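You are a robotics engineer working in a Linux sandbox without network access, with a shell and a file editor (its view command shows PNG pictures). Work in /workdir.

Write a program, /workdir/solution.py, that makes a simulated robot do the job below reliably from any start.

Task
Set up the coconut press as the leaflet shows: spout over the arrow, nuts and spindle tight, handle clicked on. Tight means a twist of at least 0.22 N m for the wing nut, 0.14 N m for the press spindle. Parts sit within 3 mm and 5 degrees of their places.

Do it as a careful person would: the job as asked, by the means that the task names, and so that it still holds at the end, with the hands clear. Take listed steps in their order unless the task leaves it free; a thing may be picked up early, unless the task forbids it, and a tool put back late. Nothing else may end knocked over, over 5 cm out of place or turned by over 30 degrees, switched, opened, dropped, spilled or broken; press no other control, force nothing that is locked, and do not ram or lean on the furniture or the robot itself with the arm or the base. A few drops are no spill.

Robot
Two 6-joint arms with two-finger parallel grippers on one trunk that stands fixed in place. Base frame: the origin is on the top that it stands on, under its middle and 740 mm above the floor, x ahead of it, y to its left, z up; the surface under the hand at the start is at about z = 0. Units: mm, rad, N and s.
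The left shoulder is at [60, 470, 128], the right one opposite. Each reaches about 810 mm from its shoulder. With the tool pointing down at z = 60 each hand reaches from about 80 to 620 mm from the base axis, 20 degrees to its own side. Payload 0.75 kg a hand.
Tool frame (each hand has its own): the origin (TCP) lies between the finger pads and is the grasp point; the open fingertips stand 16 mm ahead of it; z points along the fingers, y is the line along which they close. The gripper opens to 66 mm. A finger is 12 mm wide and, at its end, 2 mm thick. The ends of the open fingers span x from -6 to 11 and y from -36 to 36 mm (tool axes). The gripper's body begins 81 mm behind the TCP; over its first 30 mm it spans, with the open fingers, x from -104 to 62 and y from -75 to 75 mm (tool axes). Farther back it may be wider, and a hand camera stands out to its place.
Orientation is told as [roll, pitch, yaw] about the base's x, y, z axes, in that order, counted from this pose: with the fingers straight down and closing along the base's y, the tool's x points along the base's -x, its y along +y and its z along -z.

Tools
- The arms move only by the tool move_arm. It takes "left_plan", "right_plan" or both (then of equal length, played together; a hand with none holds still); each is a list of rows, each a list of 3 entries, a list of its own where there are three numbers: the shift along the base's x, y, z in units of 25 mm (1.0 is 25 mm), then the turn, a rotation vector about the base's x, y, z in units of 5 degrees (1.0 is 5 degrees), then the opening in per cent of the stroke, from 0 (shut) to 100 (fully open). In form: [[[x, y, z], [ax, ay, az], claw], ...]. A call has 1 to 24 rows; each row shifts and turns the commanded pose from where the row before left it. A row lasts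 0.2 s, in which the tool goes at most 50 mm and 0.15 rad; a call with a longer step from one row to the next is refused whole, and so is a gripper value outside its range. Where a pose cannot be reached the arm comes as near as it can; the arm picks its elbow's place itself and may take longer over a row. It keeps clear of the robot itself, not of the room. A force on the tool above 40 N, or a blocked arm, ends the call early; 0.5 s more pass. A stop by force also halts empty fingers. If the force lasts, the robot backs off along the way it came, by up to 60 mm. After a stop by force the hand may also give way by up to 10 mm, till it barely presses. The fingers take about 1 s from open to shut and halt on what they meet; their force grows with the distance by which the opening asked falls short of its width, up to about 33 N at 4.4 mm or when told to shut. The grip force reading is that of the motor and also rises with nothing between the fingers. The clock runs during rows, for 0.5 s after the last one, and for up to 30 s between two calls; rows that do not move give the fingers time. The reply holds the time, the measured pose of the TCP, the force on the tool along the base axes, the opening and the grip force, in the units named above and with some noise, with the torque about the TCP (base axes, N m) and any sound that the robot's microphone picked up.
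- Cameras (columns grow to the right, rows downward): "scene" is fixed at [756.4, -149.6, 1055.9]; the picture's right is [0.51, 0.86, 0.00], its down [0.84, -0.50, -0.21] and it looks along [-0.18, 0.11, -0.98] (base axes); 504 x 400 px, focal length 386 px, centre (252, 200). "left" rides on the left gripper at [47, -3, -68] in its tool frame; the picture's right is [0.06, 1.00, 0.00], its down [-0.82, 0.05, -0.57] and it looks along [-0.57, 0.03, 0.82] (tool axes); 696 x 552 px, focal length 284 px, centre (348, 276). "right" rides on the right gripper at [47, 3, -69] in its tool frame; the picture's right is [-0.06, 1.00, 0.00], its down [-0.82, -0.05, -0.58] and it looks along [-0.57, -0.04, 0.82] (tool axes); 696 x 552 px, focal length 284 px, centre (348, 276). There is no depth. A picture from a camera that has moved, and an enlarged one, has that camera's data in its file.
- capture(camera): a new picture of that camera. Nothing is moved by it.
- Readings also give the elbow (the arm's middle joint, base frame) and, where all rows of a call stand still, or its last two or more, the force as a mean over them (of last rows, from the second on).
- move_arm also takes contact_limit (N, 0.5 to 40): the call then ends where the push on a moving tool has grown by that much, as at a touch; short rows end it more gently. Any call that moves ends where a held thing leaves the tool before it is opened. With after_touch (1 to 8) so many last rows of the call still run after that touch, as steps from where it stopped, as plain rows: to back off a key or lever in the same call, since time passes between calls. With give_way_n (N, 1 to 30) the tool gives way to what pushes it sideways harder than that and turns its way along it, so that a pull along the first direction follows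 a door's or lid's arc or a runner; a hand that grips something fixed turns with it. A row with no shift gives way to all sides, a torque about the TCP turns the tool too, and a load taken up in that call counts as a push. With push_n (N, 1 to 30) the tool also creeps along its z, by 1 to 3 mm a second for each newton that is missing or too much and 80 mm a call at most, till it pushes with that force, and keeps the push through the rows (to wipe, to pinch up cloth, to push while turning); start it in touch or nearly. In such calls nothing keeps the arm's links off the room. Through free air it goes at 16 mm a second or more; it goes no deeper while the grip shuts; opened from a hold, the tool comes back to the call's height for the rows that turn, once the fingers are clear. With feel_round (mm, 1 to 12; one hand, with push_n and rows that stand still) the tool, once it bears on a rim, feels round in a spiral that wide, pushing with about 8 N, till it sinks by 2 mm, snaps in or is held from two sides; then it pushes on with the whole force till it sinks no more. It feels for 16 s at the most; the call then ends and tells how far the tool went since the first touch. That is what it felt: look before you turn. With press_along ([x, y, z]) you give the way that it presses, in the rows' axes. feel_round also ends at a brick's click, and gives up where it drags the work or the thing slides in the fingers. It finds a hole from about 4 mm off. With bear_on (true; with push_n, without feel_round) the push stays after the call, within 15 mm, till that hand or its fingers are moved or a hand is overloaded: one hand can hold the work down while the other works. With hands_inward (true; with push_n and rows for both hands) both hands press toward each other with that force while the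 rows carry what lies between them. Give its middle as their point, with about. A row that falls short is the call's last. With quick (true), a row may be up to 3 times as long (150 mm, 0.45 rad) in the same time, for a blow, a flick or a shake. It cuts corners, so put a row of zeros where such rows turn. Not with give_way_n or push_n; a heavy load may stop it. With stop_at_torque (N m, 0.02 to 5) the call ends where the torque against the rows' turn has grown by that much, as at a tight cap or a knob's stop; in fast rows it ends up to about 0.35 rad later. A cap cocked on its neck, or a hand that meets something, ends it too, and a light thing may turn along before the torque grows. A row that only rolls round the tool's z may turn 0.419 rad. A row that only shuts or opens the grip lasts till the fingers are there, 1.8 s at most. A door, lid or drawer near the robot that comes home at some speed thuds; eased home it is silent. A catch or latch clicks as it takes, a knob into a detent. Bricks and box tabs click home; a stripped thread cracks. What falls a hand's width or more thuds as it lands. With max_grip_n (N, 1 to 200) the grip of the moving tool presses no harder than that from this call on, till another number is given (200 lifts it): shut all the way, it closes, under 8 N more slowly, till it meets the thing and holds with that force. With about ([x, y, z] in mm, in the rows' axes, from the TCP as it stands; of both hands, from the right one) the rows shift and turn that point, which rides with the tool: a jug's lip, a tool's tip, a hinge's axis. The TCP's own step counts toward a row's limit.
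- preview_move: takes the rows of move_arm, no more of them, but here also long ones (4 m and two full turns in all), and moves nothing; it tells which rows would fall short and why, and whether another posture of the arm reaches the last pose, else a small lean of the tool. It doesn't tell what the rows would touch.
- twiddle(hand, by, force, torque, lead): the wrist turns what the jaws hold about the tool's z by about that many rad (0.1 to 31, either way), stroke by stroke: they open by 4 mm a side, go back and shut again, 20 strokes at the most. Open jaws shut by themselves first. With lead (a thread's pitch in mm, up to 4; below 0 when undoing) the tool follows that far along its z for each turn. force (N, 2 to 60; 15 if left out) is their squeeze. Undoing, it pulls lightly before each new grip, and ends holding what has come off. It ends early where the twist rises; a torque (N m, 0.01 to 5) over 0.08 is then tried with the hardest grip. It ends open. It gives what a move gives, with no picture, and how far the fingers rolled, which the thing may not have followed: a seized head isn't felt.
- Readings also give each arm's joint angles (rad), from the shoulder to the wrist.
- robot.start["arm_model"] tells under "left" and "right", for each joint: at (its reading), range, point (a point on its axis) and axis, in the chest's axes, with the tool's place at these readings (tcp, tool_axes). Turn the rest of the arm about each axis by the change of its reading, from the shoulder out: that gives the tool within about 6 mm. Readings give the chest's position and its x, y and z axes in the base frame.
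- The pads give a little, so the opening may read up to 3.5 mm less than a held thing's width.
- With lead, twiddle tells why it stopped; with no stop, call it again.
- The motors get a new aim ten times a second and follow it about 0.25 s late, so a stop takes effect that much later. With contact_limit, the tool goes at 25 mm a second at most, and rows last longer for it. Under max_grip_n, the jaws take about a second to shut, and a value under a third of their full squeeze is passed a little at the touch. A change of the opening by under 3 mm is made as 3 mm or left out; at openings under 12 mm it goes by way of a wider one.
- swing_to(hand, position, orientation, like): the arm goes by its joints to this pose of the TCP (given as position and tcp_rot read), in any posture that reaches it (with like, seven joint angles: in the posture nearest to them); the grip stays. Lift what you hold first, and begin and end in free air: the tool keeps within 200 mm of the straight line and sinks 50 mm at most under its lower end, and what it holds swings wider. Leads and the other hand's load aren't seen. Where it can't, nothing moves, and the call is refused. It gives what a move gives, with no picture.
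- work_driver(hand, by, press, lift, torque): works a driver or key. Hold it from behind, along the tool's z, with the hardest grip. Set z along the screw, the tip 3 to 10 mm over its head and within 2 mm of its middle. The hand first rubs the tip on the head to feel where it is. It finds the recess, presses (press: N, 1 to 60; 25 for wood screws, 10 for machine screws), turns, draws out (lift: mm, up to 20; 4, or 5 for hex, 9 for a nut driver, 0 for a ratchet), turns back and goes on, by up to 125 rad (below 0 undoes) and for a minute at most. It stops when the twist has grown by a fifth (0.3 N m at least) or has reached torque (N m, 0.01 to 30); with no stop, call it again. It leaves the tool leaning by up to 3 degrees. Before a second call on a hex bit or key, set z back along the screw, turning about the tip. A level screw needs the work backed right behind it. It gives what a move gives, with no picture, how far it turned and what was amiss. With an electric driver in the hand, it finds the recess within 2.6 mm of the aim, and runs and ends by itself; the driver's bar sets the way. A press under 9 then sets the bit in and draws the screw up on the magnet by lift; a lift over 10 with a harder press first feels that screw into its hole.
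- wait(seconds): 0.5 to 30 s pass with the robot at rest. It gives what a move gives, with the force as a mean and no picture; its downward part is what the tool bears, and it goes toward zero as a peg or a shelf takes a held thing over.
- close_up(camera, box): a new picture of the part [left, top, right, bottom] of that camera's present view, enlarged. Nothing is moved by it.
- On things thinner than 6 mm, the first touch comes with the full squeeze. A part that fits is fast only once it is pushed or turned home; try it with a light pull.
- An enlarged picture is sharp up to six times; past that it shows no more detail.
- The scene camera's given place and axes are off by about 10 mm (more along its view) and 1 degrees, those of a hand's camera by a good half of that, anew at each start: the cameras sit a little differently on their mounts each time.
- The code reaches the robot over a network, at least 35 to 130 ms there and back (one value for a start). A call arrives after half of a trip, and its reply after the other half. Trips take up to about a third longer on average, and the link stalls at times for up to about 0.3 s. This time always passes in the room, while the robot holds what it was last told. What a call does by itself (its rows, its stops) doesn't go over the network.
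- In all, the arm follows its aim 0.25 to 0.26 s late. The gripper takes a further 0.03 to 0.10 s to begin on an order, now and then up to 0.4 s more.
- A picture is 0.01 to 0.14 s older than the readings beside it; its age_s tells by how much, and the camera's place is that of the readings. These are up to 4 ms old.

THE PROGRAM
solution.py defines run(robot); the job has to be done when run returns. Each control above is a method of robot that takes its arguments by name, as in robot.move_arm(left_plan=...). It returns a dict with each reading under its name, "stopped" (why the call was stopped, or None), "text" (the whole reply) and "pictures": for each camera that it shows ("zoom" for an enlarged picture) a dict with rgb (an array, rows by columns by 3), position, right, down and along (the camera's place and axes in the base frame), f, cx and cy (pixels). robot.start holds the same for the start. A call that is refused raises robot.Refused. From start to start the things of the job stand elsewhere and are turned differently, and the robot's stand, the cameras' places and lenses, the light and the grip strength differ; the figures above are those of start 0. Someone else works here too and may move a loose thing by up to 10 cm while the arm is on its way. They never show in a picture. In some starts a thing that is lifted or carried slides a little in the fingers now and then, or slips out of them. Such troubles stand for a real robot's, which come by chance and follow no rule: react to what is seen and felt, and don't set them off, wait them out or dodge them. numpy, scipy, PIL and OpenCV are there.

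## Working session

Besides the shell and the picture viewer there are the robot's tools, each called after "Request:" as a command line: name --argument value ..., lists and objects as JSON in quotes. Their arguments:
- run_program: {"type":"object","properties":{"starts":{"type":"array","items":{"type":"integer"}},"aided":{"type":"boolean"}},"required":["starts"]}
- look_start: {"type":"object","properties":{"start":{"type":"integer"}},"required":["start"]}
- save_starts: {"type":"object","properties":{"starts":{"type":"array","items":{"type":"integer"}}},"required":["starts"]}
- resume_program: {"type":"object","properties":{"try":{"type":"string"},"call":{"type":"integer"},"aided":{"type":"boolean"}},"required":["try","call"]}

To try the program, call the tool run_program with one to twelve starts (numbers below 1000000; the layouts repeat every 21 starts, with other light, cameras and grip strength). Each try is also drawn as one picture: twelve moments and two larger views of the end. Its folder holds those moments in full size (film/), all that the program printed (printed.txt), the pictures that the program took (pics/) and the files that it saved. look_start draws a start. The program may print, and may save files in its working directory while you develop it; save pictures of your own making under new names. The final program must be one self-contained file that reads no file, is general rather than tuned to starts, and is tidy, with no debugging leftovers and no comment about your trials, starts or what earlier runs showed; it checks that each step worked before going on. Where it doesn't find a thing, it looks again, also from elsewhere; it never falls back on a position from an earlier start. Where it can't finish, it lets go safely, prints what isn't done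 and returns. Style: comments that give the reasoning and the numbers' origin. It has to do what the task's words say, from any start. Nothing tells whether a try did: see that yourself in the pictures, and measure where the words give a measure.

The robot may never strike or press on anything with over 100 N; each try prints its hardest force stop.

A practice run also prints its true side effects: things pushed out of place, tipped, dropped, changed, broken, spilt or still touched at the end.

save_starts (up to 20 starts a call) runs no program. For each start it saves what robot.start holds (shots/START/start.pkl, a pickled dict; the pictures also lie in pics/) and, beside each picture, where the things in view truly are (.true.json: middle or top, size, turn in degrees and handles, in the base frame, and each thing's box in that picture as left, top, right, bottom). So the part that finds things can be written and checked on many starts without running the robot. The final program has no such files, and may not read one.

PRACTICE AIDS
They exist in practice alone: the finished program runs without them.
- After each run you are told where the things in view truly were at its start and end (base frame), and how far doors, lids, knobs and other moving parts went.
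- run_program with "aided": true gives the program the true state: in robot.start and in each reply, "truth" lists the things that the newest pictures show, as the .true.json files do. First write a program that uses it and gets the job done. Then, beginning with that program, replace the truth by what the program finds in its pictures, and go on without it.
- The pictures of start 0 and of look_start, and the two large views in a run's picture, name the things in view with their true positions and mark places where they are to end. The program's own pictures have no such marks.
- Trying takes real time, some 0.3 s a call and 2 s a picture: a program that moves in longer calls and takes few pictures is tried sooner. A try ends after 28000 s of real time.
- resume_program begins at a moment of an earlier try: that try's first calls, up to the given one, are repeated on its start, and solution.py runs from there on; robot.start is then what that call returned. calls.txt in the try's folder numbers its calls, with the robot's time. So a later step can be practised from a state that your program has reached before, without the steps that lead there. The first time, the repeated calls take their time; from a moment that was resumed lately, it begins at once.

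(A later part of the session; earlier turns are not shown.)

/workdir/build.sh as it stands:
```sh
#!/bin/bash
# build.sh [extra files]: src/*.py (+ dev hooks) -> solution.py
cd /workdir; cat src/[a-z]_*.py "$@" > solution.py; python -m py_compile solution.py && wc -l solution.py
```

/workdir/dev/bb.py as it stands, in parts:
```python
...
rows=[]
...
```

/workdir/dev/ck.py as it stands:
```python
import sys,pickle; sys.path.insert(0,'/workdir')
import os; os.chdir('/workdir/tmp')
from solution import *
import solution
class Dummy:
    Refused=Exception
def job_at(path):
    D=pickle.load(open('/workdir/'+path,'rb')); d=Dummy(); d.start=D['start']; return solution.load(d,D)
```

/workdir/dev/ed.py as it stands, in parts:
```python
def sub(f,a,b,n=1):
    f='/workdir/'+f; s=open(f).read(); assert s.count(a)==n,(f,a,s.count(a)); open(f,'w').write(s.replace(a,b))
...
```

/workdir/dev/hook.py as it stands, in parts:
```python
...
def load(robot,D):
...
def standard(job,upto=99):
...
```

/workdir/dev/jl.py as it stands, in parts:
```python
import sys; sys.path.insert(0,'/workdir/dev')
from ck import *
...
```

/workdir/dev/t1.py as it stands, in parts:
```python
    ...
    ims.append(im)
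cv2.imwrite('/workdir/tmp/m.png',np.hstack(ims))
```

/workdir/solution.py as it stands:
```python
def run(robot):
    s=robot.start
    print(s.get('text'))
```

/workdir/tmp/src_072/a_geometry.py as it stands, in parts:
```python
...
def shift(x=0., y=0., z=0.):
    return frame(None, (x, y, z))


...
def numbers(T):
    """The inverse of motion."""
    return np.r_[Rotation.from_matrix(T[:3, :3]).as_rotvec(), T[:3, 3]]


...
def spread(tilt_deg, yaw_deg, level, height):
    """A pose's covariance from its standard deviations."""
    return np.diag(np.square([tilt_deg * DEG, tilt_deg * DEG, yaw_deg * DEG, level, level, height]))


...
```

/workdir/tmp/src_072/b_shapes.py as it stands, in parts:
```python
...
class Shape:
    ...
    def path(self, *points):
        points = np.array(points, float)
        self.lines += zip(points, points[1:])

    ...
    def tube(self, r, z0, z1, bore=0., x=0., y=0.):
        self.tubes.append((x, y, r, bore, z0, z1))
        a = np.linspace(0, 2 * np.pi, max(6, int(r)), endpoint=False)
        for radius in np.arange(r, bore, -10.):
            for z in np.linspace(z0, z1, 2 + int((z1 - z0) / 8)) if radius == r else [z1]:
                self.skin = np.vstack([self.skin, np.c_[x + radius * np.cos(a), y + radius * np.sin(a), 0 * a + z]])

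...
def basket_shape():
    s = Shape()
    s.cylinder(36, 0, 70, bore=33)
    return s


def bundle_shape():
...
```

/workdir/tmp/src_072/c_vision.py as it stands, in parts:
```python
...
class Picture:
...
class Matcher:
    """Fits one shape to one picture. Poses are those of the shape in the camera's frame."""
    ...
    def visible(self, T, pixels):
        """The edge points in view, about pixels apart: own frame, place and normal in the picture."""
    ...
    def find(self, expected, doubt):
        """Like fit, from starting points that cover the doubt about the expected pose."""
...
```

```bash
cd /workdir && cat src/c_vision.py src/f_bench.py; grep -n -i -A16 "def bundle" src/b_shapes.py; sed -n 1,110p src/b_shapes.py
```

```text
# ---------------------------------------------------------------- pictures

def doubled(normal):
    """Each direction with its angle doubled, so that an edge counts alike from both sides."""
    return np.c_[normal[:, 0] ** 2 - normal[:, 1] ** 2, 2 * normal[:, 0] * normal[:, 1]].astype(np.float32)


class Picture:
    def __init__(self, data):
        self.rgb = np.asarray(data['rgb'])
        self.f, self.centre = data['f'], np.array([data['cx'], data['cy']]) - .5
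        axes = np.stack([data['right'], data['down'], data['along']], 1)
        self.read = frame(Rotation.from_matrix(axes).as_matrix(), data['position'])
        self.size = np.array(self.rgb.shape[1::-1])
        # On a log scale an edge in the shade counts like one in the light. Colour gets more
        # weight than brightness, since the edge of a shadow has little of it.
        log = np.log(self.rgb.astype(np.float32) + 25)
        grey = log.mean(2, keepdims=True)
        self.log = .7 * grey + 2 * (log - grey)
        self.cache = {}

    def project(self, P):
        return self.centre + self.f * P[..., :2] / np.maximum(P[..., 2:], 1e-3)

    def gradients(self, blur):
        if blur not in self.cache:
            smooth = cv2.GaussianBlur(self.log, (0, 0), blur)
            self.cache[blur] = [cv2.Sobel(smooth, -1, *d, scale=.31 * blur) for d in ((1, 0), (0, 1))]
        return self.cache[blur]

    def directions(self, cell):
        """Per cell of pixels, the edges' direction as a doubled angle; of length 1 for a clear edge."""
        if ('directions', cell) not in self.cache:
            gx, gy = self.gradients(max(1., .6 * cell))
            z = (gx * gx - gy * gy).sum(2) + 2j * (gx * gy).sum(2)
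            z = z / (np.abs(z) + .1 ** 2)
            z = cv2.GaussianBlur(np.dstack([z.real, z.imag]), (0, 0), .5 * cell)
            self.cache['directions', cell] = z[::cell, ::cell].copy()
        return self.cache['directions', cell]

    def nearest_edges(self, uv, normal, reach):
        """For each point the way along its normal to the likeliest edge, and that edge's clearness."""
        s = np.arange(-int(reach) - 2, int(reach) + 3, dtype=np.float32)
        at = (uv[:, None] + s[None, :, None] * normal[:, None]).astype(np.float32)
        gx, gy = (cv2.remap(g, at[..., 0], at[..., 1], cv2.INTER_CUBIC)
                  for g in self.gradients(1. if reach < 6 else 1.5))
        nx, ny = normal[:, 0, None, None], normal[:, 1, None, None]
        # An edge counts only where it runs within 30 degrees of the expected one.
        g = np.sqrt(np.maximum(((gx * nx + gy * ny) ** 2 - 3 * (gy * nx - gx * ny) ** 2).sum(2), 0))
        mid = g[:, 1:-1]
        clear = (mid >= g[:, :-2]) * (mid > g[:, 2:]) * mid ** 2 / (mid ** 2 + .08 ** 2)
        k = (clear * mid ** .25 * np.exp(-.5 * (s[1:-1] / (.6 * reach)) ** 2)).argmax(1)
        rows = np.arange(len(uv))
        a, b, c = g[rows, k], g[rows, k + 1], g[rows, k + 2]
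        return s[k + 1] + np.clip(.5 * (a - c) / np.minimum(a - 2 * b + c, -1e-9), -.5, .5), clear[rows, k]

    def best_shift(self, uv, normal, reach, cell):
        """The shift of up to reach pixels that lays an outline best on the edges, and the match."""
        r = int(reach / cell) + 1
        field = np.pad(self.directions(cell), ((r + 1, r + 1), (r + 1, r + 1), (0, 0)))
        total = np.zeros((2 * r + 1, 2 * r + 1), np.float32)
        for (u, v), want in zip(np.round(uv / cell).astype(int) + 1, doubled(normal)):
            total += field[v:v + 2 * r + 1, u:u + 2 * r + 1] @ want
        v, u = np.unravel_index(total.argmax(), total.shape)
        return np.array([u - r, v - r]) * cell, total[v, u] / (len(uv) + 10)


class Matcher:
    """Fits one shape to one picture. Poses are those of the shape in the camera's frame."""

    def __init__(self, picture, shape, screens=()):
        self.picture, self.shape, self.screens = picture, shape, screens

    def visible(self, T, pixels):
        """The edge points in view, about pixels apart: own frame, place and normal in the picture."""
        pic, eye = self.picture, inv(T)[:3, 3]
        P, tangent = self.shape.outline(eye, max(pixels * norm(eye) / pic.f, .3))
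        C = apply(T, P)
        uv = pic.project(C)
        normal = unit((pic.project(C + .05 * tangent @ T[:3, :3].T) - uv)[:, ::-1] * (1, -1))
        seen = (C[:, 2] > 10) & (uv > 3).all(1) & (uv < pic.size - 4).all(1) & ~self.shape.hides(P, eye)
        for shape, place, skin in self.screens:
            seen[seen] = ~shape.hides(apply(inv(place), C[seen]), inv(place)[:3, 3], skin)
        return P[seen], uv[seen], normal[seen]

    def rates(self, T, P, way):
        """How many pixels each point moves along its way, per small motion of the shape."""
        C = apply(T, P)
        g = np.c_[way, -(way * C[:, :2]).sum(1) / C[:, 2]] * self.picture.f / C[:, 2:] @ T[:3, :3]
        return np.c_[np.cross(P, g), g]

    def match(self, T):
        """The points of the outline at T, and how well the picture's edge runs along each; 1 at best."""
        P, uv, normal = self.visible(T, 3)
        at = np.vstack([uv / 2, (0, 0)]).astype(np.float32)  # remap refuses an empty list
        directions = cv2.remap(self.picture.directions(2), at[None], None, cv2.INTER_LINEAR)[0, :-1]
        return P, (directions * doubled(normal)).sum(1)

    def slide(self, T, doubt, reach, cell):
        """T moved by the best shift in the picture, in the way that its covariance makes likeliest."""
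        P, uv, normal = self.visible(T, 2.5 * cell)
        if len(P) < 8:
            return 0., T
        step, match = self.picture.best_shift(uv, normal, reach, cell)
        J = np.array([self.rates(T, P, np.tile(way, (len(P), 1))).mean(0) for way in np.eye(2)])
        return match, T @ motion(doubt @ J.T @ np.linalg.solve(J @ doubt @ J.T + 1e-3 * np.eye(2), step))

    def fit(self, T, expected, doubt, reach):
        """Draws T onto the edges. Gives the share of the outline found, the pose and its information."""
        prior = np.linalg.inv(doubt + 1e-10 * np.eye(6))
        for reach in np.maximum(reach * .7 ** np.arange(7), 3):
            P, uv, normal = self.visible(T, 4)
            if len(P) < 12:
                return 0., T, np.zeros((6, 6))
            # The shapes are true to about 0.2 mm, the edges to about a pixel.
            noise = np.hypot(1., .2 * self.picture.f / np.median(apply(T, P)[:, 2]))
            off, clear = self.picture.nearest_edges(uv, normal, max(reach, 2 * noise))
            J, x = self.rates(T, P, normal), np.zeros(6)
            for scale in (.6, .6, .3, .3, .3):
                miss = (off - J @ x) / max(scale * reach, noise)
                weight = clear / (1 + miss ** 2) ** 2 / (2 * noise) ** 2
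                information = J.T @ (J * weight[:, None])
                x = np.linalg.solve(information + prior, J.T @ (weight * off) + prior @ numbers(inv(T) @ expected))
            T = T @ motion(x)
        # Points that crowd together, as on a ring seen edge-on, count as one.
        count = 1 / KDTree(uv).query_ball_point(uv, 2., return_length=True)
        return count @ (clear * np.exp(-.5 * ((off - J @ x) / noise) ** 2)) / (count.sum() + 9), T, information

    def guesses(self, expected, doubt, P, normal):
        """A few poses whose edges run like the picture's: the best of random draws, bred from coarse to fine."""
        pic, random = self.picture, np.random.default_rng(0)
        J, prior = self.rates(expected, P, normal), np.linalg.inv(doubt + 1e-10 * np.eye(6))
        reach = np.sqrt(np.percentile(((J @ doubt) * J).sum(1), 90))
        best, brood, scatter = np.zeros((1, 6)), 6000, doubt
        for cell in [cell for cell in (12, 8, 8, 5, 5) if cell < reach / 1.5] + [3, 3, 2, 2]:
            steps = random.multivariate_normal(np.zeros(6), scatter, brood * len(best), check_valid='ignore')
            X = np.vstack([best, np.repeat(best, brood, 0) + steps])
            moved = P @ Rotation.from_rotvec(-X[:, :3]).as_matrix() + X[:, None, 3:]
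            at = (pic.project(apply(expected, moved)) / cell).astype(np.float32)
            match = (cv2.remap(pic.directions(cell), at, None, cv2.INTER_LINEAR) * doubled(normal)).sum((1, 2))
            best = X[np.argsort(.01 * ((X @ prior) * X).sum(1) - match / (len(P) + 10))[:100]]
            brood, scatter = 14, np.linalg.inv(2 * prior + J.T @ J / len(P) / (.4 * cell) ** 2)
        unlike = []
        for x in best:
            if all(norm(J @ (x - y)) > 3 * np.sqrt(len(P)) for y in unlike):
                unlike.append(x)
        return [expected @ motion(x) for x in unlike[:4]]

    def find(self, expected, doubt):
        """Like fit, from starting points that cover the doubt about the expected pose."""
        def worth(found):
            """A fit far from the expected pose may lie on the wrong edges, so it has to be that much better."""
            way = numbers(inv(expected) @ found[1])
            return found[0] - .015 * way @ np.linalg.solve(doubt + 1e-10 * np.eye(6), way)

        P, _, normal = self.visible(expected, 6)
        if len(P) < 8:
            return 0., expected, np.zeros((6, 6))
        some = slice(None, None, 1 + len(P) // 120)
        fits = [self.fit(T, expected, doubt, 7) for T in self.guesses(expected, doubt, P[some], normal[some])]
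        return max([self.fit(expected, expected, doubt, 8), *fits], key=worth)


# ---------------------------------------------------------------- looking

class Bench:
    """The arms, the cameras and the things on the table."""

    def __init__(self, robot):
        self.robot, self.known = robot, Filter()
        self.left, self.right = self.arms = [Arm(robot, side, self.known) for side in ('left', 'right')]
        picture = Picture(robot.start['pictures']['scene'])
        self.scene = Camera(self.known, 'scene', None, picture.read, spread(.8, .8, 8., 14.), picture)
        half = np.pi
        self.things = [Thing(self.known, *kind) for kind in (
            ('base', base_shape(), half), ('leaflet', leaflet_shape(), 2 * half),
            ('board', slab_shape(BOARD_TOP), half), ('rack', slab_shape(RACK_TOP), half),
            ('pan', pan_shape(), 2 * half), ('basket', basket_shape(), 0, (90, 0)), ('plate', plate_shape(), 0),
            ('bundle', bundle_shape(), 0, (90, 0)), ('beam', beam_shape(), half), ('handle', handle_shape(), half),
            ('spindle', spindle_shape(), half / 2, (80, 0), (80, 45)),
            *[('wing nut', nut_shape(), half, (90, -18), (90, 18), (122, 0))] * 2)]
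        (self.base, self.leaflet, self.board, self.rack, self.pan, self.basket, self.plate, self.bundle,
         self.beam, self.handle, self.spindle, *self.nuts) = self.things

    def shoot(self, camera, points=None, margin=0.):
        """A new picture; enlarged to just show these points of the room and a margin in mm."""
        if points is None:
            data = self.robot.capture(camera=camera.name)['pictures'][camera.name]
        else:
            wide, C = camera.wide, apply(inv(camera.pose()), points)
            uv, pad = wide.project(C), margin * wide.f / np.maximum(C[:, 2:], 30)
            lo, hi = np.clip([(uv - pad).min(0), (uv + pad).max(0)], 0, wide.size)
            half = wide.size / 2 * np.clip(((hi - lo) / wide.size).max(), 1 / 6, 1)
            middle = np.clip((lo + hi) / 2, half, wide.size - half)
            box = np.round(np.r_[middle - half, middle + half]).astype(int).tolist()
            data = self.robot.close_up(camera=camera.name, box=box)['pictures']['zoom']
        picture = Picture(data)
        for arm in self.arms:
            if camera is arm.camera:  # the joints may have crept since the last move
                arm.take_pose(picture.read @ inv(camera.nominal))
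        return picture

    def matcher(self, camera, picture, thing):
        """A matcher that leaves out what the arms and the other things hide."""
        view = inv(camera.pose())
        screens = [(t.shape, view @ t.pose(), 0.) for t in self.things if t.found and t is not thing]
        for arm in self.arms:
            if camera is arm.camera:
                screens.append((finger_shape(round(arm.gap, 1)), view @ arm.pose(), -.7))
            else:
                screens += [(shape, view @ T, -4.) for shape, T in arm.solids()]
        return Matcher(picture, thing.shape, screens)

    def accept(self, camera, body, seen, information):
        # However many pixels agree, a shape is no truer than about 0.2 mm and 0.2 degrees; the bundle is lumpy.
        floor = spread(1., 1., .6, .6) if body is self.bundle else spread(.2, .2, .2, .2)
        self.known.update(body, camera, seen, np.linalg.solve(np.eye(6) + information @ floor, information))

    def observe(self, camera, picture, thing, least=.35, moved=None):
        """Looks for the thing where it is expected, and learns from it. True if it is there.

        moved: the covariance of a mishap that may have befallen it, tried where the fit is poor.
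        """
        matcher, expected = self.matcher(camera, picture, thing), inv(camera.pose()) @ thing.pose()
        # A search that is too narrow ends on the wrong edges, so it covers more than the doubt.
        doubt = 3 * self.known.doubt(thing, camera)
        found = matcher.find(expected, doubt)
        if moved is not None and found[0] < .65:
            wider = matcher.find(expected, doubt + moved)
            if wider[0] > max(found[0] + .06, least):
                found = wider
                thing.loosen(moved)
        if found[0] >= least:
            self.accept(camera, thing, *found[1:])
        return found[0] >= least

    def observe_turn(self, camera, picture, thing):
        """Tries every turn about its axis, since most edges of a pan, a nut or the spindle fit at any."""
        if thing in (self.pan, self.spindle, *self.nuts):
            matcher, seen = self.matcher(camera, picture, thing), inv(camera.pose()) @ thing.pose()
            turns = np.arange(0, thing.period, (2 if thing is self.pan else 5) * DEG)
            matches = [matcher.match(seen @ spin(2, turn))[1] for turn in turns]
            # A sum of what exceeds chance, for a mean would favour the turns that hide the spout.
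            scores = [(match - .15).sum() / (len(matches[0]) + 10) for match in matches]
            if max(scores) > scores[0] + .015:
                thing.move(spin(2, turns[np.argmax(scores)]))
                thing.loosen(spread(0, 3., 0, 0))
                self.observe(camera, picture, thing)

    def observe_fingers(self, arm, picture):
        """The fingers in their own camera's picture tell where that camera sits on the hand."""
        matcher = Matcher(picture, finger_edges(arm.gap))
        share, seen, information = matcher.find(inv(arm.camera.place), self.known.doubt(arm.tool, arm.camera))
        if share > .6:
            self.accept(arm.camera, arm.tool, seen, information)
        return share > .6

    def resting(self, thing, x, y, yaw, tilt=0., roll=0.):
        """The pose of a thing that stands or lies at this place, and the doubt that goes with it."""
        T, z, doubt = shift(x, y) @ spin(2, yaw) @ spin(0, tilt) @ spin(2, roll), 0., spread(.05, 10., 30., .1)
        if thing in (self.base, self.leaflet, self.board, self.rack):
            return T, doubt
        radius = np.abs(thing.shape.skin[:, 0]).max()
        for slab, top in ((self.board, BOARD_TOP), (self.rack, RACK_TOP), (self.base, BASE_TOP)):
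            outside = (np.abs(apply(inv(slab.pose()), (x, y, 0))) - slab.shape.bounds[1])[:2].max()
            if slab.found and outside < -6:
                z = top
            elif slab.found and outside < radius and slab is self.board:  # it may stand aslant on the edge
                z, doubt = .7 * top, spread(8., 10., 30., 2.5)
        if tilt:
            z -= apply(T, thing.shape.skin)[:, 2].min()
        elif thing.at_seat((x, y)):  # let fall, it may have stuck on the way in
            short = min(thing.seat.mouth / 2, 10)
            z, doubt = thing.seat.pose()[2, 3] + short, spread(4., 10., 30., short)
        elif thing is self.spindle and z == RACK_TOP:
            z -= SPINDLE_SUNK
        return shift(z=z) @ T, doubt

    def candidates(self, camera, picture, thing, area, turns):
        """The likeliest poses of the thing within the area (x0, x1, y0, y1), of the turns (yaw, tilt, roll).

        Gives for each the share, pose and information of its fit, and the resting pose with its doubt.
        """
        matcher, view = self.matcher(camera, picture, thing), inv(camera.pose())
        distance = norm(apply(view, (np.mean(area[:2]), np.mean(area[2:]), 0)))
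        stride, pixel = min(70., distance / 8), distance / picture.f
        cell = int(np.clip(thing.shape.radius / 25 / pixel, 2, 6))
        bare, slid = Matcher(picture, thing.shape), []
        for x in np.arange(area[0] + stride / 2, area[1] + stride / 2, stride):
            for y in np.arange(area[2] + stride / 2, area[3] + stride / 2, stride):
                for turn in turns:
                    W = self.resting(thing, x, y, *turn)[0]
                    match, T = bare.slide(view @ W, in_axes(W, spread(0, 0, 30., 0)), .7 * stride / pixel, cell)
                    slid.append((match, *(camera.pose() @ T)[:2, 3], *turn))
        found, tried = [], []
        for _, x, y, yaw, tilt, roll in sorted(slid, reverse=True):
            W, doubt = self.resting(thing, x, y, yaw, tilt, roll)
            if any(norm((W - V)[:2, 3]) < 8 and norm((W - V)[:3, :3]) < .42 for V in tried) or self.occupied(thing, W):
                continue
            tried.append(W)
            rolled = spread(2., 15., .5, .5) if tilt else 0
            near = in_axes(W, spread(.7, 0, 0, 5.) + np.minimum(doubt, spread(8., 4., 4., 10.))) + rolled
            found.append((*matcher.find(view @ W, near), W, in_axes(W, doubt) + rolled))
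            if len(tried) == 6:
                break
        return found

    def occupied(self, thing, T):
        """Whether something else is known to be where this thing would be."""
        def depth(other):
            return -other.shape.distance(apply(inv(other.pose()) @ T, thing.shape.skin)).min()

        if thing in (self.leaflet, self.board, self.rack) or thing.at_seat(T[:3, 3]):
            return False
        if self.rack.found and thing is not self.spindle and depth(self.rack) > 5:
            return True
        x, y, _ = apply(inv(self.leaflet.pose() @ LEAFLET_LEAN) @ T, thing.shape.skin.mean(0))
        if self.leaflet.found and abs(x) < 210 and y > 0:  # what seems to be behind the leaflet is drawn on it
            return True
        parts = [t for t in self.things if t.found and t not in (thing, self.leaflet, self.board, self.rack)]
        places = [part.pose() for part in parts] + thing.mimics
        return any(depth(part) > 1.2 for part in parts) or any(norm((P - T)[:3, 3]) < 15 for P in places)

    def search(self, thing, views, yaw=(0., np.pi), least=.4, fallen=False):
        """Finds a thing that is turned by yaw[0] +- yaw[1] in one of the views (camera, picture, area)."""
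        span = min(2 * yaw[1], thing.period)
        n = 1 + int(span * np.clip(thing.shape.radius / 10, 3, 12))
        kinds = [[(yaw[0] + span * ((k + .5) / n - .5), 0., 0.) for k in range(n)]]
        if fallen:
            kinds += [[np.multiply((a, *fall), DEG) for a in range(0, 360, 10)] for fall in thing.falls]
        thing.found = False
        found = [(*f, camera, picture) for camera, picture, area in views for turns in kinds
                 for f in self.candidates(camera, picture, thing, area, turns) if f[0] >= least]
        if found:
            # Most things land on their feet, so a standing pose gets a bonus.
            _, seen, information, W, doubt, camera, picture = max(found, key=lambda f: f[0] + .12 * f[3][2, 2])
            thing.put(None, W, doubt)
            self.accept(camera, thing, seen, information)
            self.observe_turn(camera, picture, thing)
            thing.found = True
        return thing.found
177:def bundle_shape():
178-    s = Shape()
179-    s.cylinder(28, 8, 46.5, foot=False, top=False)
180-    s.tube(24, 0, 54)
181-    s.ring(28.4, 42)
182-    s.ring(28, 53.9, fillet=8.)
183-    return s
184-
185-
186-def plate_shape():
187-    s = Shape()
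188-    s.cylinder(31.6, 1, 7, top=False, foot=False)
189-    s.ring(30.9, .4)
190-    s.ring(31.6, 7.7, fillet=.75)
191-    s.cylinder(10.95, 7.7, 35, top=False)
192-    s.ring(10.95, 35.5, fillet=.7)
193-    return s
# ---------------------------------------------------------------- shapes

class Shape:
    """The edges that a thing shows and the solids that it is made of, in its own frame."""

    def __init__(self):
        self.rings, self.lines, self.rods, self.tubes, self.hulls = [], [], [], [], []
        self.skin = np.zeros((0, 3))

    def bounds(self):
        return self.skin.min(0), self.skin.max(0)

    def radius(self):
        return norm(self.skin[:, :2], axis=1).max()

    def ring(self, r, z, x=0., y=0., fillet=0.):
        self.rings.append((x, y, z, r, fillet))

    def path(self, *points):
        points = np.array(points, float)
        self.lines += zip(points, points[1:])

    def rectangle(self, x, y, z):
        self.path((x, y, z), (-x, y, z), (-x, -y, z), (x, -y, z), (x, y, z))

    def rod(self, a, b, r, outward=None):
        """A round bar, or with outward only that quarter of it which rounds off an edge."""
        self.rods.append((np.array(a, float), np.array(b, float), r, outward))

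    def tube(self, r, z0, z1, bore=0., x=0., y=0.):
        self.tubes.append((x, y, r, bore, z0, z1))
        a = np.linspace(0, 2 * np.pi, max(6, int(r)), endpoint=False)
        for radius in np.arange(r, bore, -10.):
            for z in np.linspace(z0, z1, 2 + int((z1 - z0) / 8)) if radius == r else [z1]:
                self.skin = np.vstack([self.skin, np.c_[x + radius * np.cos(a), y + radius * np.sin(a), 0 * a + z]])

    def hull(self, corners):
        self.hulls.append(np.unique(ConvexHull(corners).equations.round(6), axis=0))
        self.skin = np.vstack([self.skin, corners])

    def box(self, lo, hi, place=np.eye(4)):
        axes = [np.linspace(a, b, 2 + int((b - a) / 12)) for a, b in zip(lo, hi)]
        grid = np.stack(np.meshgrid(*axes), -1).reshape(-1, 3)
        outer = ((grid == lo) | (grid == hi))[:, :2].any(1) | (grid[:, 2] == hi[2])
        self.hull(apply(place, grid[outer]))

    def cylinder(self, r, z0, z1, bore=0., x=0., y=0., foot=True, top=True):
        self.tube(r, z0, z1, bore, x, y)
        self.rod((x, y, z0), (x, y, z1), r)
        if top:
            self.ring(r, z1, x, y)
        if foot:
            self.ring(r, z0, x, y)
        if bore:
            self.ring(bore, z1, x, y)

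    def block(self, lo, hi, fillet=0.):
        """A box without its lower edges, which shadows mimic too well."""
        (x0, y0, z0), (x1, y1, z1) = np.add(lo, (fillet, fillet, 0)), np.subtract(hi, fillet)
        xs, ys = ((x0, -1), (x1, 1)), ((y0, -1), (y1, 1))
        edges = [((x0, y, z1), (x1, y, z1), (0, v, 1)) for y, v in ys]
        edges += [((x, y0, z1), (x, y1, z1), (u, 0, 1)) for x, u in xs]
        edges += [((x, y, z0), (x, y, z1), (u, v, 0)) for x, u in xs for y, v in ys]
        for a, b, outward in edges:
            if fillet:
                self.rod(a, b, fillet, unit(outward))
            else:
                self.path(a, b)
        self.box(np.add(lo, .3 * fillet), np.subtract(hi, .3 * fillet))

    def outline(self, eye, step):
        """Points on the edges as seen from eye, about step apart, and their tangents."""
        points, tangents = [], []

        def straight(a, b):
            n = max(1, round(norm(b - a) / step))
            points.append(a + np.outer((np.arange(n) + .5) / n, b - a))
            tangents.append(np.tile(unit(b - a), (n, 1)))

        for x, y, z, r, fillet in self.rings:
            a = np.linspace(0, 2 * np.pi, max(6, round(2 * np.pi * r / step)), endpoint=False)
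            out, tangent = np.c_[np.cos(a), np.sin(a), 0 * a], np.c_[-np.sin(a), np.cos(a), 0 * a]
            p = out * (r - fillet) + (x, y, z - fillet)
            if fillet:
                side = unit(np.cross(tangent, eye - p))
                p = p + fillet * side * np.sign((side * (out + UP)).sum(1))[:, None]
            points.append(p)
            tangents.append(tangent)
        for a, b in self.lines:
            straight(a, b)
        for a, b, r, outward in self.rods:
            axis = unit(b - a)
            off = eye - a - axis * ((eye - a) @ axis)
            c = min(r / max(norm(off), 1e-6), 1.)
            across = np.sqrt(1 - c * c) * np.cross(axis, unit(off))
            for side in (c * unit(off) + across, c * unit(off) - across):
                if outward is None or side @ outward > .5:
                    straight(a + r * side, b + r * side)
        return np.vstack(points), np.vstack(tangents)

    def hides(self, P, eye, skin=.12):
        """Which of the points P lie behind one of the solids, each shrunk by skin."""
        d = eye - P
        d = np.where(np.abs(d) < 1e-9, 1e-9, d)
        hidden = np.zeros(len(P), bool)
        for planes in self.hulls:
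            rate = d @ planes[:, :3].T + 1e-12
            t = -(P @ planes[:, :3].T + planes[:, 3] + skin) / rate
```

```bash
cd /workdir && cat dev/bb.py; cat runs/072_start206/pics/324_zoom.json; cat > dev/b206.py <<'E'
import glob,json,sys
exec(''.join(open(f).read() for f in sorted(glob.glob('/workdir/src/[a-z]_*.py'))))
np.set_printoptions(precision=1,suppress=True,linewidth=200)
def pic(n):
    d=json.load(open(f'runs/072_start206/pics/{n:03d}_zoom.json')); d['rgb']=cv2.imread(f'runs/072_start206/pics/{n:03d}_zoom.png')[:,:,::-1]; return d
out=[]
for n in (252,276,297,324):
    d=pic(n)
    p=Picture(d); B=shift(370,34,22); view=inv(p.read)
    sh,T,_=Matcher(p,basket_shape()).find(view@B,spread(5.,.1,15.,15.))
    im=(255*(p.rgb[:,:,::-1]/255.)**.5).astype(np.uint8).copy()
    m=Matcher(p,bundle_shape(),[(basket_shape(),T,0.)])
    def dots(uv,c):
        for u in uv: cv2.circle(im,(int(u[0]*16),int(u[1]*16)),14,c,-1,cv2.LINE_AA,4)
    dots(Matcher(p,basket_shape()).visible(T,9)[1],(0,255,0))
    s2,U,_=m.find(T,3*spread(.1,1.,3.,.3))
    dots(m.visible(U,12)[1],(0,0,255))
    if n==324: dots(m.visible(T@shift(-2,-4),12)[1],(255,255,0))
    print(n,sh,s2,numbers(inv(T)@U)[3:])
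    out.append(im)
cv2.imwrite('tmp/m.png',np.vstack([np.hstack(out[:2]),np.hstack(out[2:])]))
E
python dev/b206.py
```

```text
from off import *
import os,re
rows=[]
for run in sorted(os.listdir('/workdir/runs')):
    if run[:3] not in sys.argv[1:]: continue
    t=open(f'/workdir/runs/{run}/printed.txt').read()
    for n in sorted(int(f[-8:-4]) for f in glob.glob(f'/workdir/runs/{run}/p0*.pkl')):
        if n>520: break
        D=pickle.load(open(f'/workdir/runs/{run}/p{n:04d}.pkl','rb')); th={t[0]:t[2] for t in D['things']}
        if D['cam']=='scene' or norm((inv(th['base'])@th['bundle'])[:2,3])>1e-6: continue
        D=load(run,n); V=inv(D['campose']); dd={t[0]:t[3] for t in D['things']}
        if 'grated coconut bundle' not in D['tr']: continue
        sb,B,_=matcher(D,'base').find(V@th['base'],3*dd['base']); sk,K,_=matcher(D,'basket').find(V@th['basket'],3*dd['basket'])
        K0=K@inv(th['basket'])@th['bundle']
        s,T,_=matcher(D,'bundle').find(K0,3*spread(.1,1,3,.3))
        est=th['basket'][:3,:3]@(inv(K)@T)[:3,3]; tru=D['tr']['grated coconut bundle']-D['tr']['pierced basket']
        c=(D['campose']-th['bundle'])[:3,3]; u=unit(c[:2]); e=(est-tru)[:2]
        rows.append((s,e@u,u[0]*e[1]-u[1]*e[0],*e,norm(c[:2]),c[2]-55))
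R=np.array(rows); np.set_printoptions(precision=2); print(len(R),'share, toward cam, across, x, y, cam off, cam h'); print(R.mean(0),R.std(0),R.min(0),R.max(0),sep='\n')
{"position": [328.2, -9.9, 186.6], "right": [-0.8356, 0.549, 0.0198], "down": [0.3205, 0.458, 0.8291], "along": [0.4462, 0.6992, -0.5587], "f": 646.7, "cx": 391.3, "cy": 629.6, "age_s": 0.036}252 0.7603256062452182 0.4363293427492374 [-3.1  1.8 -0.1]
276 0.7405362254743257 0.43181490428621977 [ 0.1 -4.1  0.1]
297 0.7459110666748555 0.5037106238998148 [-2.2 -1.9 -0. ]
324 0.8010223795686825 0.49083422805808274 [-1.9 -4.4  0. ]
```

View /workdir/tmp/m.png

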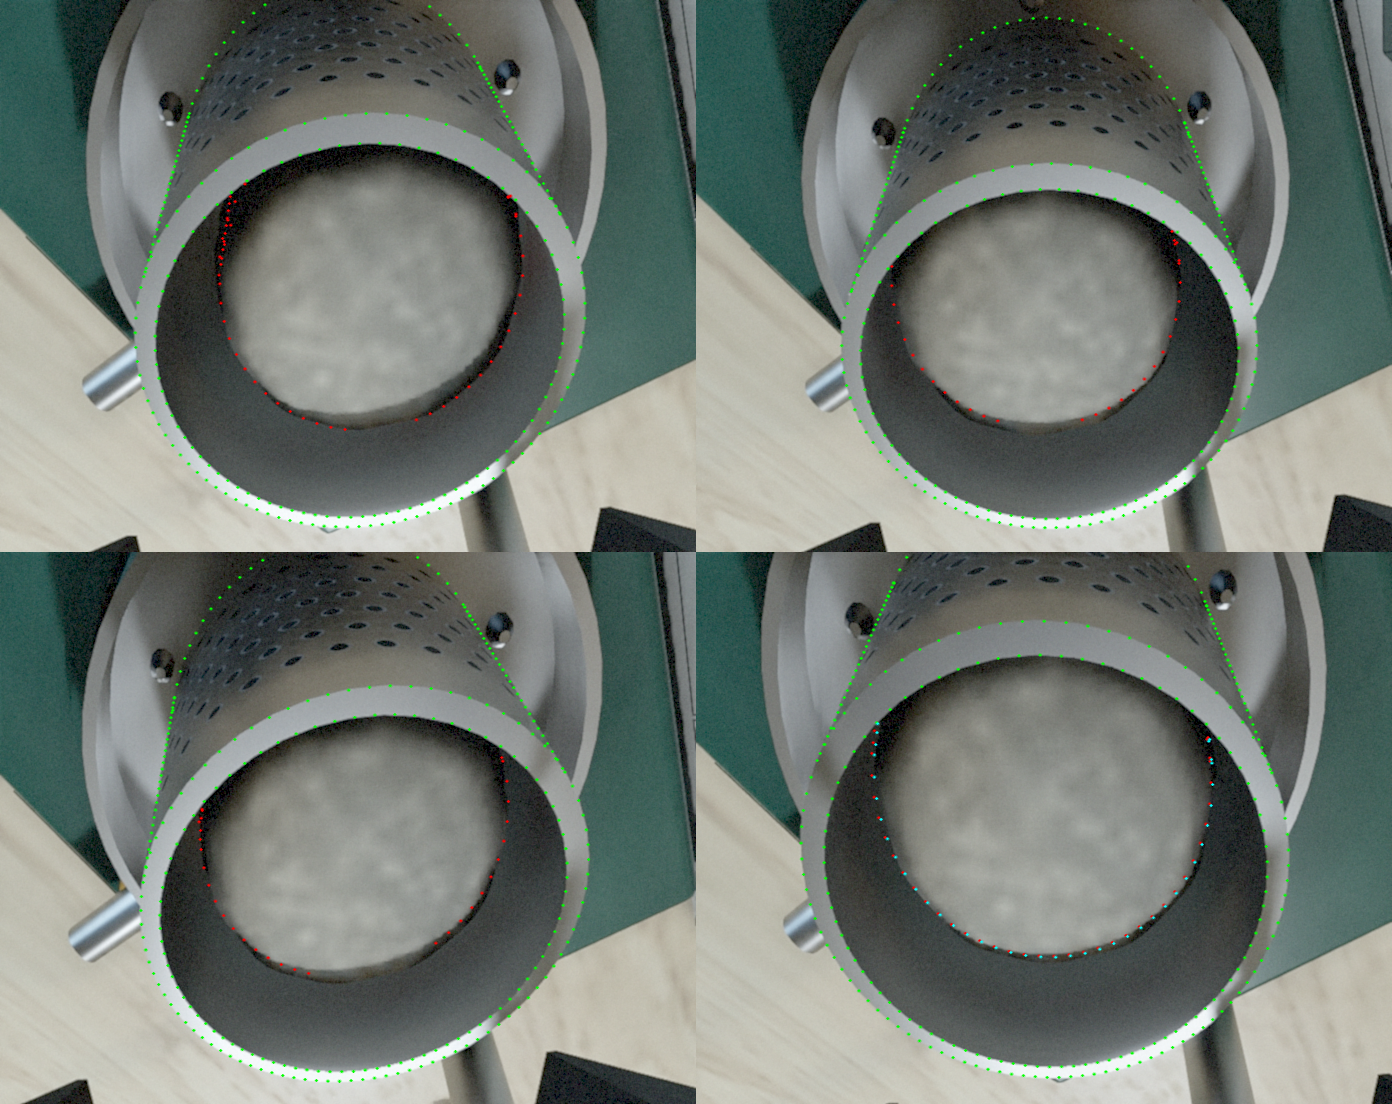

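```bash
cd /workdir; cat dev/r0.py mk.sh; cat > dev/r23.py <<'E'
VERBOSE=True
script=lambda job:standard(job,3)
E
./mk.sh dev/r23.py
```

```text
VERBOSE=False
#!/bin/bash
# mk.sh script.py [checkpoint.pkl]: development build
cd /workdir; rm -f tmp/ck.py; touch tmp/ck.py
if [ -n "$2" ]; then python - "$2" <<'P' 
import sys,base64,zlib,pickle
b=open(sys.argv[1],'rb').read(); open('/workdir/tmp/ck.py','w').write('CK=%r\n'%base64.b64encode(zlib.compress(b)).decode()); print('resume at call',pickle.loads(b)['n'])
P
fi
./build.sh dev/hook.py tmp/ck.py "$1"
2358 solution.py
```

Request:
run_program --starts '[206]' --aided true

```text
start 206: the program ran to its end; ended at 450 s after 291 calls; force stops 0; side effects: none; picture: runs/076_start206/film.png
truly, at the start (base frame, mm): coconut press base middle [513.0, 69.0, 80.0], turned 95.0 degrees; drip pan middle [662.0, -174.0, 23.0], turned 104.0 degrees; pierced basket middle [420.0, -343.0, 45.0], turned 87.0 degrees; grated coconut bundle middle [510.0, -338.0, 38.0], turned -42.0 degrees; pressing plate middle [619.0, -348.0, 28.0], turned 43.0 degrees; cross beam middle [658.0, 334.0, 41.0], turned 91.0 degrees; wing nut middle [578.0, 268.0, 40.0], turned 91.0 degrees; wing nut middle [577.0, 343.0, 40.0], turned 91.0 degrees; press spindle middle [497.0, 412.0, 49.0], turned 91.0 degrees; red press handle middle [478.0, 302.0, 37.0], turned 91.0 degrees; coconut press leaflet middle [202.0, 80.0, 133.0], turned 91.0 degrees; press parts board middle [543.0, -245.0, 5.0], turned 88.0 degrees; press parts rack middle [557.0, 353.0, 15.0], turned 91.0 degrees
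truly, at the end (base frame, mm): coconut press base middle [372.0, 33.0, 80.0], turned 90.0 degrees; drip pan middle [386.0, 34.0, 31.0], turned 90.0 degrees; pierced basket middle [371.0, 34.0, 57.0], turned 42.0 degrees; grated coconut bundle middle [371.0, 34.0, 50.0], turned -41.0 degrees; pressing plate middle [619.0, -348.0, 28.0], turned 43.0 degrees; cross beam middle [658.0, 334.0, 41.0], turned 91.0 degrees; wing nut middle [578.0, 268.0, 40.0], turned 91.0 degrees; wing nut middle [577.0, 343.0, 40.0], turned 91.0 degrees; press spindle middle [497.0, 412.0, 49.0], turned 91.0 degrees; red press handle middle [478.0, 302.0, 37.0], turned 91.0 degrees; coconut press leaflet middle [202.0, 80.0, 133.0], turned 91.0 degrees; press parts board middle [543.0, -245.0, 5.0], turned 88.0 degrees; press parts rack middle [557.0, 353.0, 15.0], turned 91.0 degrees
```

```bash
cd /workdir && sed -n '/== 2basket/,$p' runs/076_start206/printed.txt | cut -c1-170 | grep -v '^ *$'
```

```text
== 2basket done at call 162, sim 301s real 319s
[162] take bundle right lean 25/0 at [ 510.8 -344.6   10. ]
   [168] right sees bundle 0.66 n137 moved [ 1.4 -0.5 -0. ] [1.3 1.3 1.5] err [ 1.5 -6.1  0.1] yaw 0.0 tilt 0.1/0
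   [172] right sees bundle 0.67 n129 moved [0.3 0.1 0. ] [ 0.2  0.2 -0.9] err [ 1.6 -6.  -0. ] yaw 0.0 tilt 0.0/0
   [178] right sees bundle 0.70 n98 moved [ 0.8  0.  -0. ] [ 0.2  0.2 -0. ] err [ 2.  -6.3  0.4] yaw 0.0 tilt 0.8/0
   gap 55.3 3.0
   [181] right sees bundle 0.73 n94 moved [ 0.5 -0.1 -0. ] [0.1 0.3 0. ] err [ 3.6 -4.7  0.3] yaw 0.0 tilt 0.5/1
   [181] right sees base 0.73 n47 moved [-0.1 -0.1  0. ] [ 0.4 -0.4 -0.3] err [ 3.3 -4.8  0. ] yaw 0.1 tilt 0.0/0
   [181] right sees basket 0.65 n58 moved [ 0.  -0.3 -0.1] [-0.1 -0.2  0.3] err [ 4.2 -5.4 -0.3] yaw 0.0 tilt 0.2/0
   [181] right sees pan 0.67 n45 moved [-0.  -0.   0.2] [0.4 0.1 0. ] err [ 4.2 -4.8  0. ] yaw -0.3 tilt 0.1/0
   [181] r tilt 0.5 yaw 0.0 off 0.7 h 146.9 xy [-0.1  0.6] f [0.4, 0.9, -2.0]
   [184] right sees bundle 0.72 n94 moved [-0.   0.3 -0. ] [-0.2 -0.1 -0. ] err [ 3.2 -5.3  1. ] yaw 0.0 tilt 0.3/1
   [184] right sees base 0.73 n107 moved [-0.2 -0.1 -0.1] [-0.  -0.1 -0.4] err [ 3.3 -4.8  0. ] yaw 0.1 tilt 0.0/0
   [184] right sees basket 0.75 n128 moved [-0.  -0.1 -0. ] [-0.1 -0.3  0.3] err [ 4.2 -5.5 -0.3] yaw 0.0 tilt 0.2/0
   [184] right sees pan 0.77 n80 moved [ 0.  -0.  -0.1] [-0.3  0.2  0.3] err [ 4.2 -4.8  0.1] yaw -0.3 tilt 0.1/0
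   [184] r tilt 0.4 yaw 0.0 off 1.4 h 77.7 xy [ 0.6 -1. ] f [2.3, 1.9, -0.2]
   [191] right sees bundle 0.57 n93 moved [-0.4 -0.  -0. ] [-0.1 -0.5 -0. ] err [ 4.3 -5.5  1.1] yaw 0.0 tilt 0.4/1
   [191] right sees base 0.73 n119 moved [ 0.2  0.2 -0. ] [-0.4  0.1  0.4] err [ 3.3 -4.8  0. ] yaw 0.1 tilt 0.0/0
   [191] right sees basket 0.83 n154 moved [ 0. -0.  0.] [ 0.1  0.3 -0.3] err [ 4.3 -5.4 -0.4] yaw 0.0 tilt 0.2/0
   [191] right sees pan 0.84 n127 moved [-0.  -0.  -0.1] [-0.1 -0.1  0. ] err [ 4.2 -4.8  0. ] yaw -0.3 tilt 0.1/0
   [191] r tilt 0.3 yaw 0.0 off 0.5 h 38.4 xy [0.4 0.3] f [1.6, 0.5, 1.7]
   [193] right sees bundle 0.60 n93 moved [ 0.4 -3.2  0. ] [3.1 0.8 1.7] err [ 3.2 -5.3  1.2] yaw 0.0 tilt 1.0/1
   [193] right sees base 0.72 n119 moved [-0.   0.   0.1] [0.5 0.2 0.5] err [ 3.3 -4.8  0. ] yaw 0.1 tilt 0.0/0
   [193] right sees basket 0.80 n154 moved [ 0.  -0.1  0. ] [-0.1  0.1 -0.1] err [ 4.3 -5.4 -0.5] yaw 0.0 tilt 0.2/0
   [193] right sees pan 0.85 n136 moved [-0.1 -0.   0. ] [ 0.1 -0.1  0. ] err [ 4.2 -4.8  0. ] yaw -0.3 tilt 0.1/0
   [193] r tilt 1.0 yaw 0.0 off 0.0 h 34.4 xy [-0.4 -0.2] f [-0.4, -0.4, 0.2]
   [199] right sees bundle 0.49 n79 moved [ 0. -0.  0.] [-2.4 -1.5 -1.5] err [ 4.5 -3.  -0.6] yaw 0.0 tilt 0.0/0
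   [199] right sees base 0.69 n126 moved [0.  0.1 0.1] [-0.6 -0.   1.4] err [ 3.3 -4.8  0. ] yaw 0.1 tilt 0.0/0
   [199] right sees basket 0.78 n294 moved [ 0.1 -0.   0. ] [-0.2  0.2 -0.4] err [ 4.3 -5.3 -0.6] yaw 0.0 tilt 0.1/0
   [199] right sees pan 0.85 n143 moved [ 0.1  0.  -0.2] [ 0.2  0.  -0.2] err [ 4.2 -4.7 -0. ] yaw -0.3 tilt 0.1/0
   drag [-1.   2.4] TRUE rel [ 0. -4. 50.] yaw -130.0 tilt 0
   [222] right sees bundle 0.52 n53 moved [-0.  0.  0.] [-0.7  3.3 -1.7] err [ 5.5 -4.6 -0.6] yaw 0.0 tilt 0.0/0
   [222] right sees base 0.64 n150 moved [0.2 0.1 0.1] [ 0.1 -0.3  1.2] err [ 3.3 -4.8  0. ] yaw 0.1 tilt 0.0/0
   [222] right sees basket 0.78 n287 moved [ 0.1 -0.1 -0. ] [-0.  -0.1  0.1] err [ 4.2 -5.4 -0.5] yaw 0.0 tilt 0.1/0
   [222] right sees pan 0.82 n173 moved [ 0.  -0.1 -0.2] [ 0.1 -0.1  0. ] err [ 4.2 -4.7 -0. ] yaw -0.4 tilt 0.1/0
   drag [3.  1.5] TRUE rel [-5. -1. 50.] yaw -131.0 tilt 0
   [240] right sees bundle 0.51 n51 moved [0. 0. 0.] [-1.5  1.8 -1.3] err [ 4.7 -5.1 -0.6] yaw 0.0 tilt 0.0/0
   [240] right sees base 0.68 n150 moved [0.2 0.1 0.1] [ 0.1 -0.3  1.1] err [ 3.3 -4.8  0. ] yaw 0.1 tilt 0.0/0
   [240] right sees basket 0.77 n286 moved [ 0.2 -0.1 -0. ] [ 0.   0.  -0.1] err [ 4.2 -4.4 -0.5] yaw 0.0 tilt 0.1/0
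   [240] right sees pan 0.85 n183 moved [-0.  -0.  -0.1] [ 0.  -0.2  0. ] err [ 4.2 -4.7 -0. ] yaw -0.4 tilt 0.1/0
   drag [2.  1.9] TRUE rel [-3. -1. 50.] yaw -130.0 tilt 0
   [260] right sees bundle 0.48 n44 moved [0. 0. 0.] [-0.6  2.  -1.1] err [ 4.6 -4.4 -0.5] yaw 0.0 tilt 0.0/0
   [260] right sees base 0.68 n183 moved [-0.3 -0.1 -0. ] [ 0.4 -0.3  0.7] err [ 3.3 -4.8  0. ] yaw 0.1 tilt 0.0/0
   [260] right sees basket 0.76 n279 moved [ 0.1 -0.1 -0. ] [-0.1 -0.4  0.3] err [ 4.2 -5.4 -0.5] yaw 0.0 tilt 0.1/0
   [260] right sees pan 0.82 n207 moved [-0.  -0.1 -0.2] [-0.1  0.2  0.1] err [ 4.2 -4.8 -0. ] yaw -0.4 tilt 0.1/0
   drag [1.7 1.3] TRUE rel [-3. -1. 50.] yaw -131.0 tilt 0
   [279] right sees bundle 0.46 n39 moved [-0.  0. -0.] [-0.6  1.2 -1.1] err [ 3.2 -6.3 -0.5] yaw 0.0 tilt 0.0/0
   [279] right sees base 0.67 n205 moved [0.3 0.1 0.1] [-0.2  0.2  0.7] err [ 3.3 -4.7  0. ] yaw 0.1 tilt 0.0/0
   [279] right sees basket 0.75 n273 moved [ 0.1 -0.1 -0. ] [ 0.1  0.  -0.1] err [ 4.2 -5.4 -0.5] yaw 0.0 tilt 0.0/0
   [279] right sees pan 0.81 n234 moved [-0.1 -0.1 -0.1] [ 0.1 -0.2 -0. ] err [ 4.2 -4.7 -0. ] yaw -0.4 tilt 0.1/0
   drag [1.1 0.8] TRUE rel [-1.  1. 50.] yaw -131.0 tilt 0
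   [291] right sees bundle 0.44 n46 moved [-0.  0. -0.] [-0.1  0.7 -0.8] err [ 3.6 -5.9 -0.5] yaw 0.0 tilt 0.0/0
   [291] right sees base 0.68 n205 moved [-0.3 -0.1 -0.1] [ 0.3 -0.5  0.1] err [ 3.3 -4.7  0. ] yaw 0.1 tilt 0.0/0
   [291] right sees basket 0.76 n273 moved [ 0. -0. -0.] [-0.  -0.1  0.3] err [ 4.2 -5.4 -0.5] yaw 0.0 tilt 0.1/0
   [291] right sees pan 0.79 n236 moved [ 0.   0.  -0.1] [-0.1  0.   0.2] err [ 4.2 -4.8  0. ] yaw -0.4 tilt 0.1/0
   centred tilt 0.0 yaw 0.0 off 1.0 h -0.1 xy [-0.4  1. ]  TRUE rel [-1.  1. 50.] yaw -131.0 tilt 0
== 3bundle done at call 291, sim 450s real 483s
```

```bash
cd /workdir && cat dev/off.py; cd dev && python bb.py 069 070 071 076; cd ..; cat > tmp/e.py <<'E'
import sys; sys.path.insert(0,'/workdir/dev')
from ed import *
sub('src/b_shapes.py',"    s.tube(24, 0, 54)\n","    s.tube(20, 0, 53.8)  # within the rounded shoulder, so as not to hide its far side\n")
E
python tmp/e.py; cd dev && python bb.py 069 070 071 076; cd ..; python dev/b206.py
```

```text
import sys,pickle,glob,json,time; sys.path.insert(0,"/workdir")
from solution import *
np.set_printoptions(precision=1,suppress=True,linewidth=200)
SH=dict(base=base_shape(),leaflet=leaflet_shape(),board=slab_shape(10),rack=slab_shape(29),pan=pan_shape(),basket=basket_shape(),plate=plate_shape(),bundle=bundle_shape(),beam=beam_shape(),handle=handle_shape(),spindle=spindle_shape()); SH['wing nut']=nut_shape()
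def load(run,n):
    D=pickle.load(open(f'/workdir/runs/{run}/p{n:04d}.pkl','rb')); R=D['read']
    D['pic']=Picture(dict(rgb=cv2.imdecode(D['rgb'],1),f=D['f'],cx=D['centre'][0]+.5,cy=D['centre'][1]+.5,right=R[:3,0],down=R[:3,1],along=R[:3,2],position=R[:3,3]))
    D['th']={t[0]:t[2] for t in D['things']}; D['tr']={t['name']:np.array(t['centre']) for t in D['truth'] or []}
    return D
def matcher(D,name,shape=None):
    view=inv(D['campose']); sc=[(SH[t[0]],view@t[2],0.) for t in D['things'] if t[1] and t[0]!=name]
    if D['cam']!='scene':
        T,gap,q=D['arms'][D['cam']=='right']; sc.append((finger_shape(round(gap,1)),view@T,-.7))
    return Matcher(D['pic'],shape or SH[name],sc)
def draw(D,m,T,f):
    im=D['pic'].rgb[:,:,::-1].copy()
    for u in m.visible(T,7)[1]: cv2.circle(im,(int(round(u[0]*16)),int(round(u[1]*16))),14,(0,255,0),-1,cv2.LINE_AA,4)
    cv2.imwrite(f,im)
class R: pass
138 share, toward cam, across, x, y, cam off, cam h
[  0.54   0.    -0.02   0.03  -0.05  67.02 109.08]
[ 0.07  1.15  0.66  0.92  0.95  8.51 10.03]
[ 0.24 -7.47 -2.77 -1.9  -1.6  49.25 85.41]
[  0.64   1.93   3.81   4.34   6.86  87.15 130.68]
138 share, toward cam, across, x, y, cam off, cam h
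[  0.54   0.    -0.02   0.03  -0.05  67.02 109.08]
[ 0.07  1.15  0.66  0.92  0.95  8.51 10.03]
[ 0.24 -7.47 -2.77 -1.9  -1.6  49.25 85.41]
[  0.64   1.93   3.81   4.34   6.86  87.15 130.68]
252 0.7603256062452182 0.5523919877914863 [-3.6 -0.3  0.2]
276 0.7405362254743257 0.3842508994165926 [ 0.1 -4.1  0.1]
297 0.7459110666748555 0.48807685652424465 [-2.1 -1.7 -0. ]
324 0.8010223795686825 0.49071099072522534 [-1.9 -4.4  0. ]
```

```bash
cd /workdir && ./build.sh && python - <<'E'
import re
s=open('dev/bb.py').read()
s=s.replace("        rows.append(","        if norm(e)>2.1: print(run,n,f'{s:.2f}',est,tru,'toward %.1f'%(e@u),[t['tilt'] for t in D['truth'] if 'bundle' in t['name']])\n        rows.append(")
open('dev/bb.py','w').write(s)
E
cd dev && python bb.py 066 067 069 070 071 076
```

```text
2207 solution.py
066_start56 231 0.27 [-1.1  2.3  0.8] [-4.  2. -7.] toward -2.0 [0]
071_start1032 197 0.28 [ 4.3 -4.2  0.5] [ 0. -3. -7.] toward -2.4 [0]
071_start1032 212 0.38 [4.4 6.9 0.4] [ 1.  0. -7.] toward -7.5 [0]
071_start1032 262 0.35 [ 2.9 -4.8  0.3] [-1. -4. -7.] toward -2.9 [0]
199 share, toward cam, across, x, y, cam off, cam h
[  0.55   0.01   0.04   0.08  -0.1   67.65 109.75]
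[0.06 0.9  0.58 0.77 0.73 8.94 9.7 ]
[ 0.27 -7.47 -2.15 -1.26 -1.53 49.25 85.41]
[  0.67   1.62   3.81   4.34   6.86  94.66 130.68]
```

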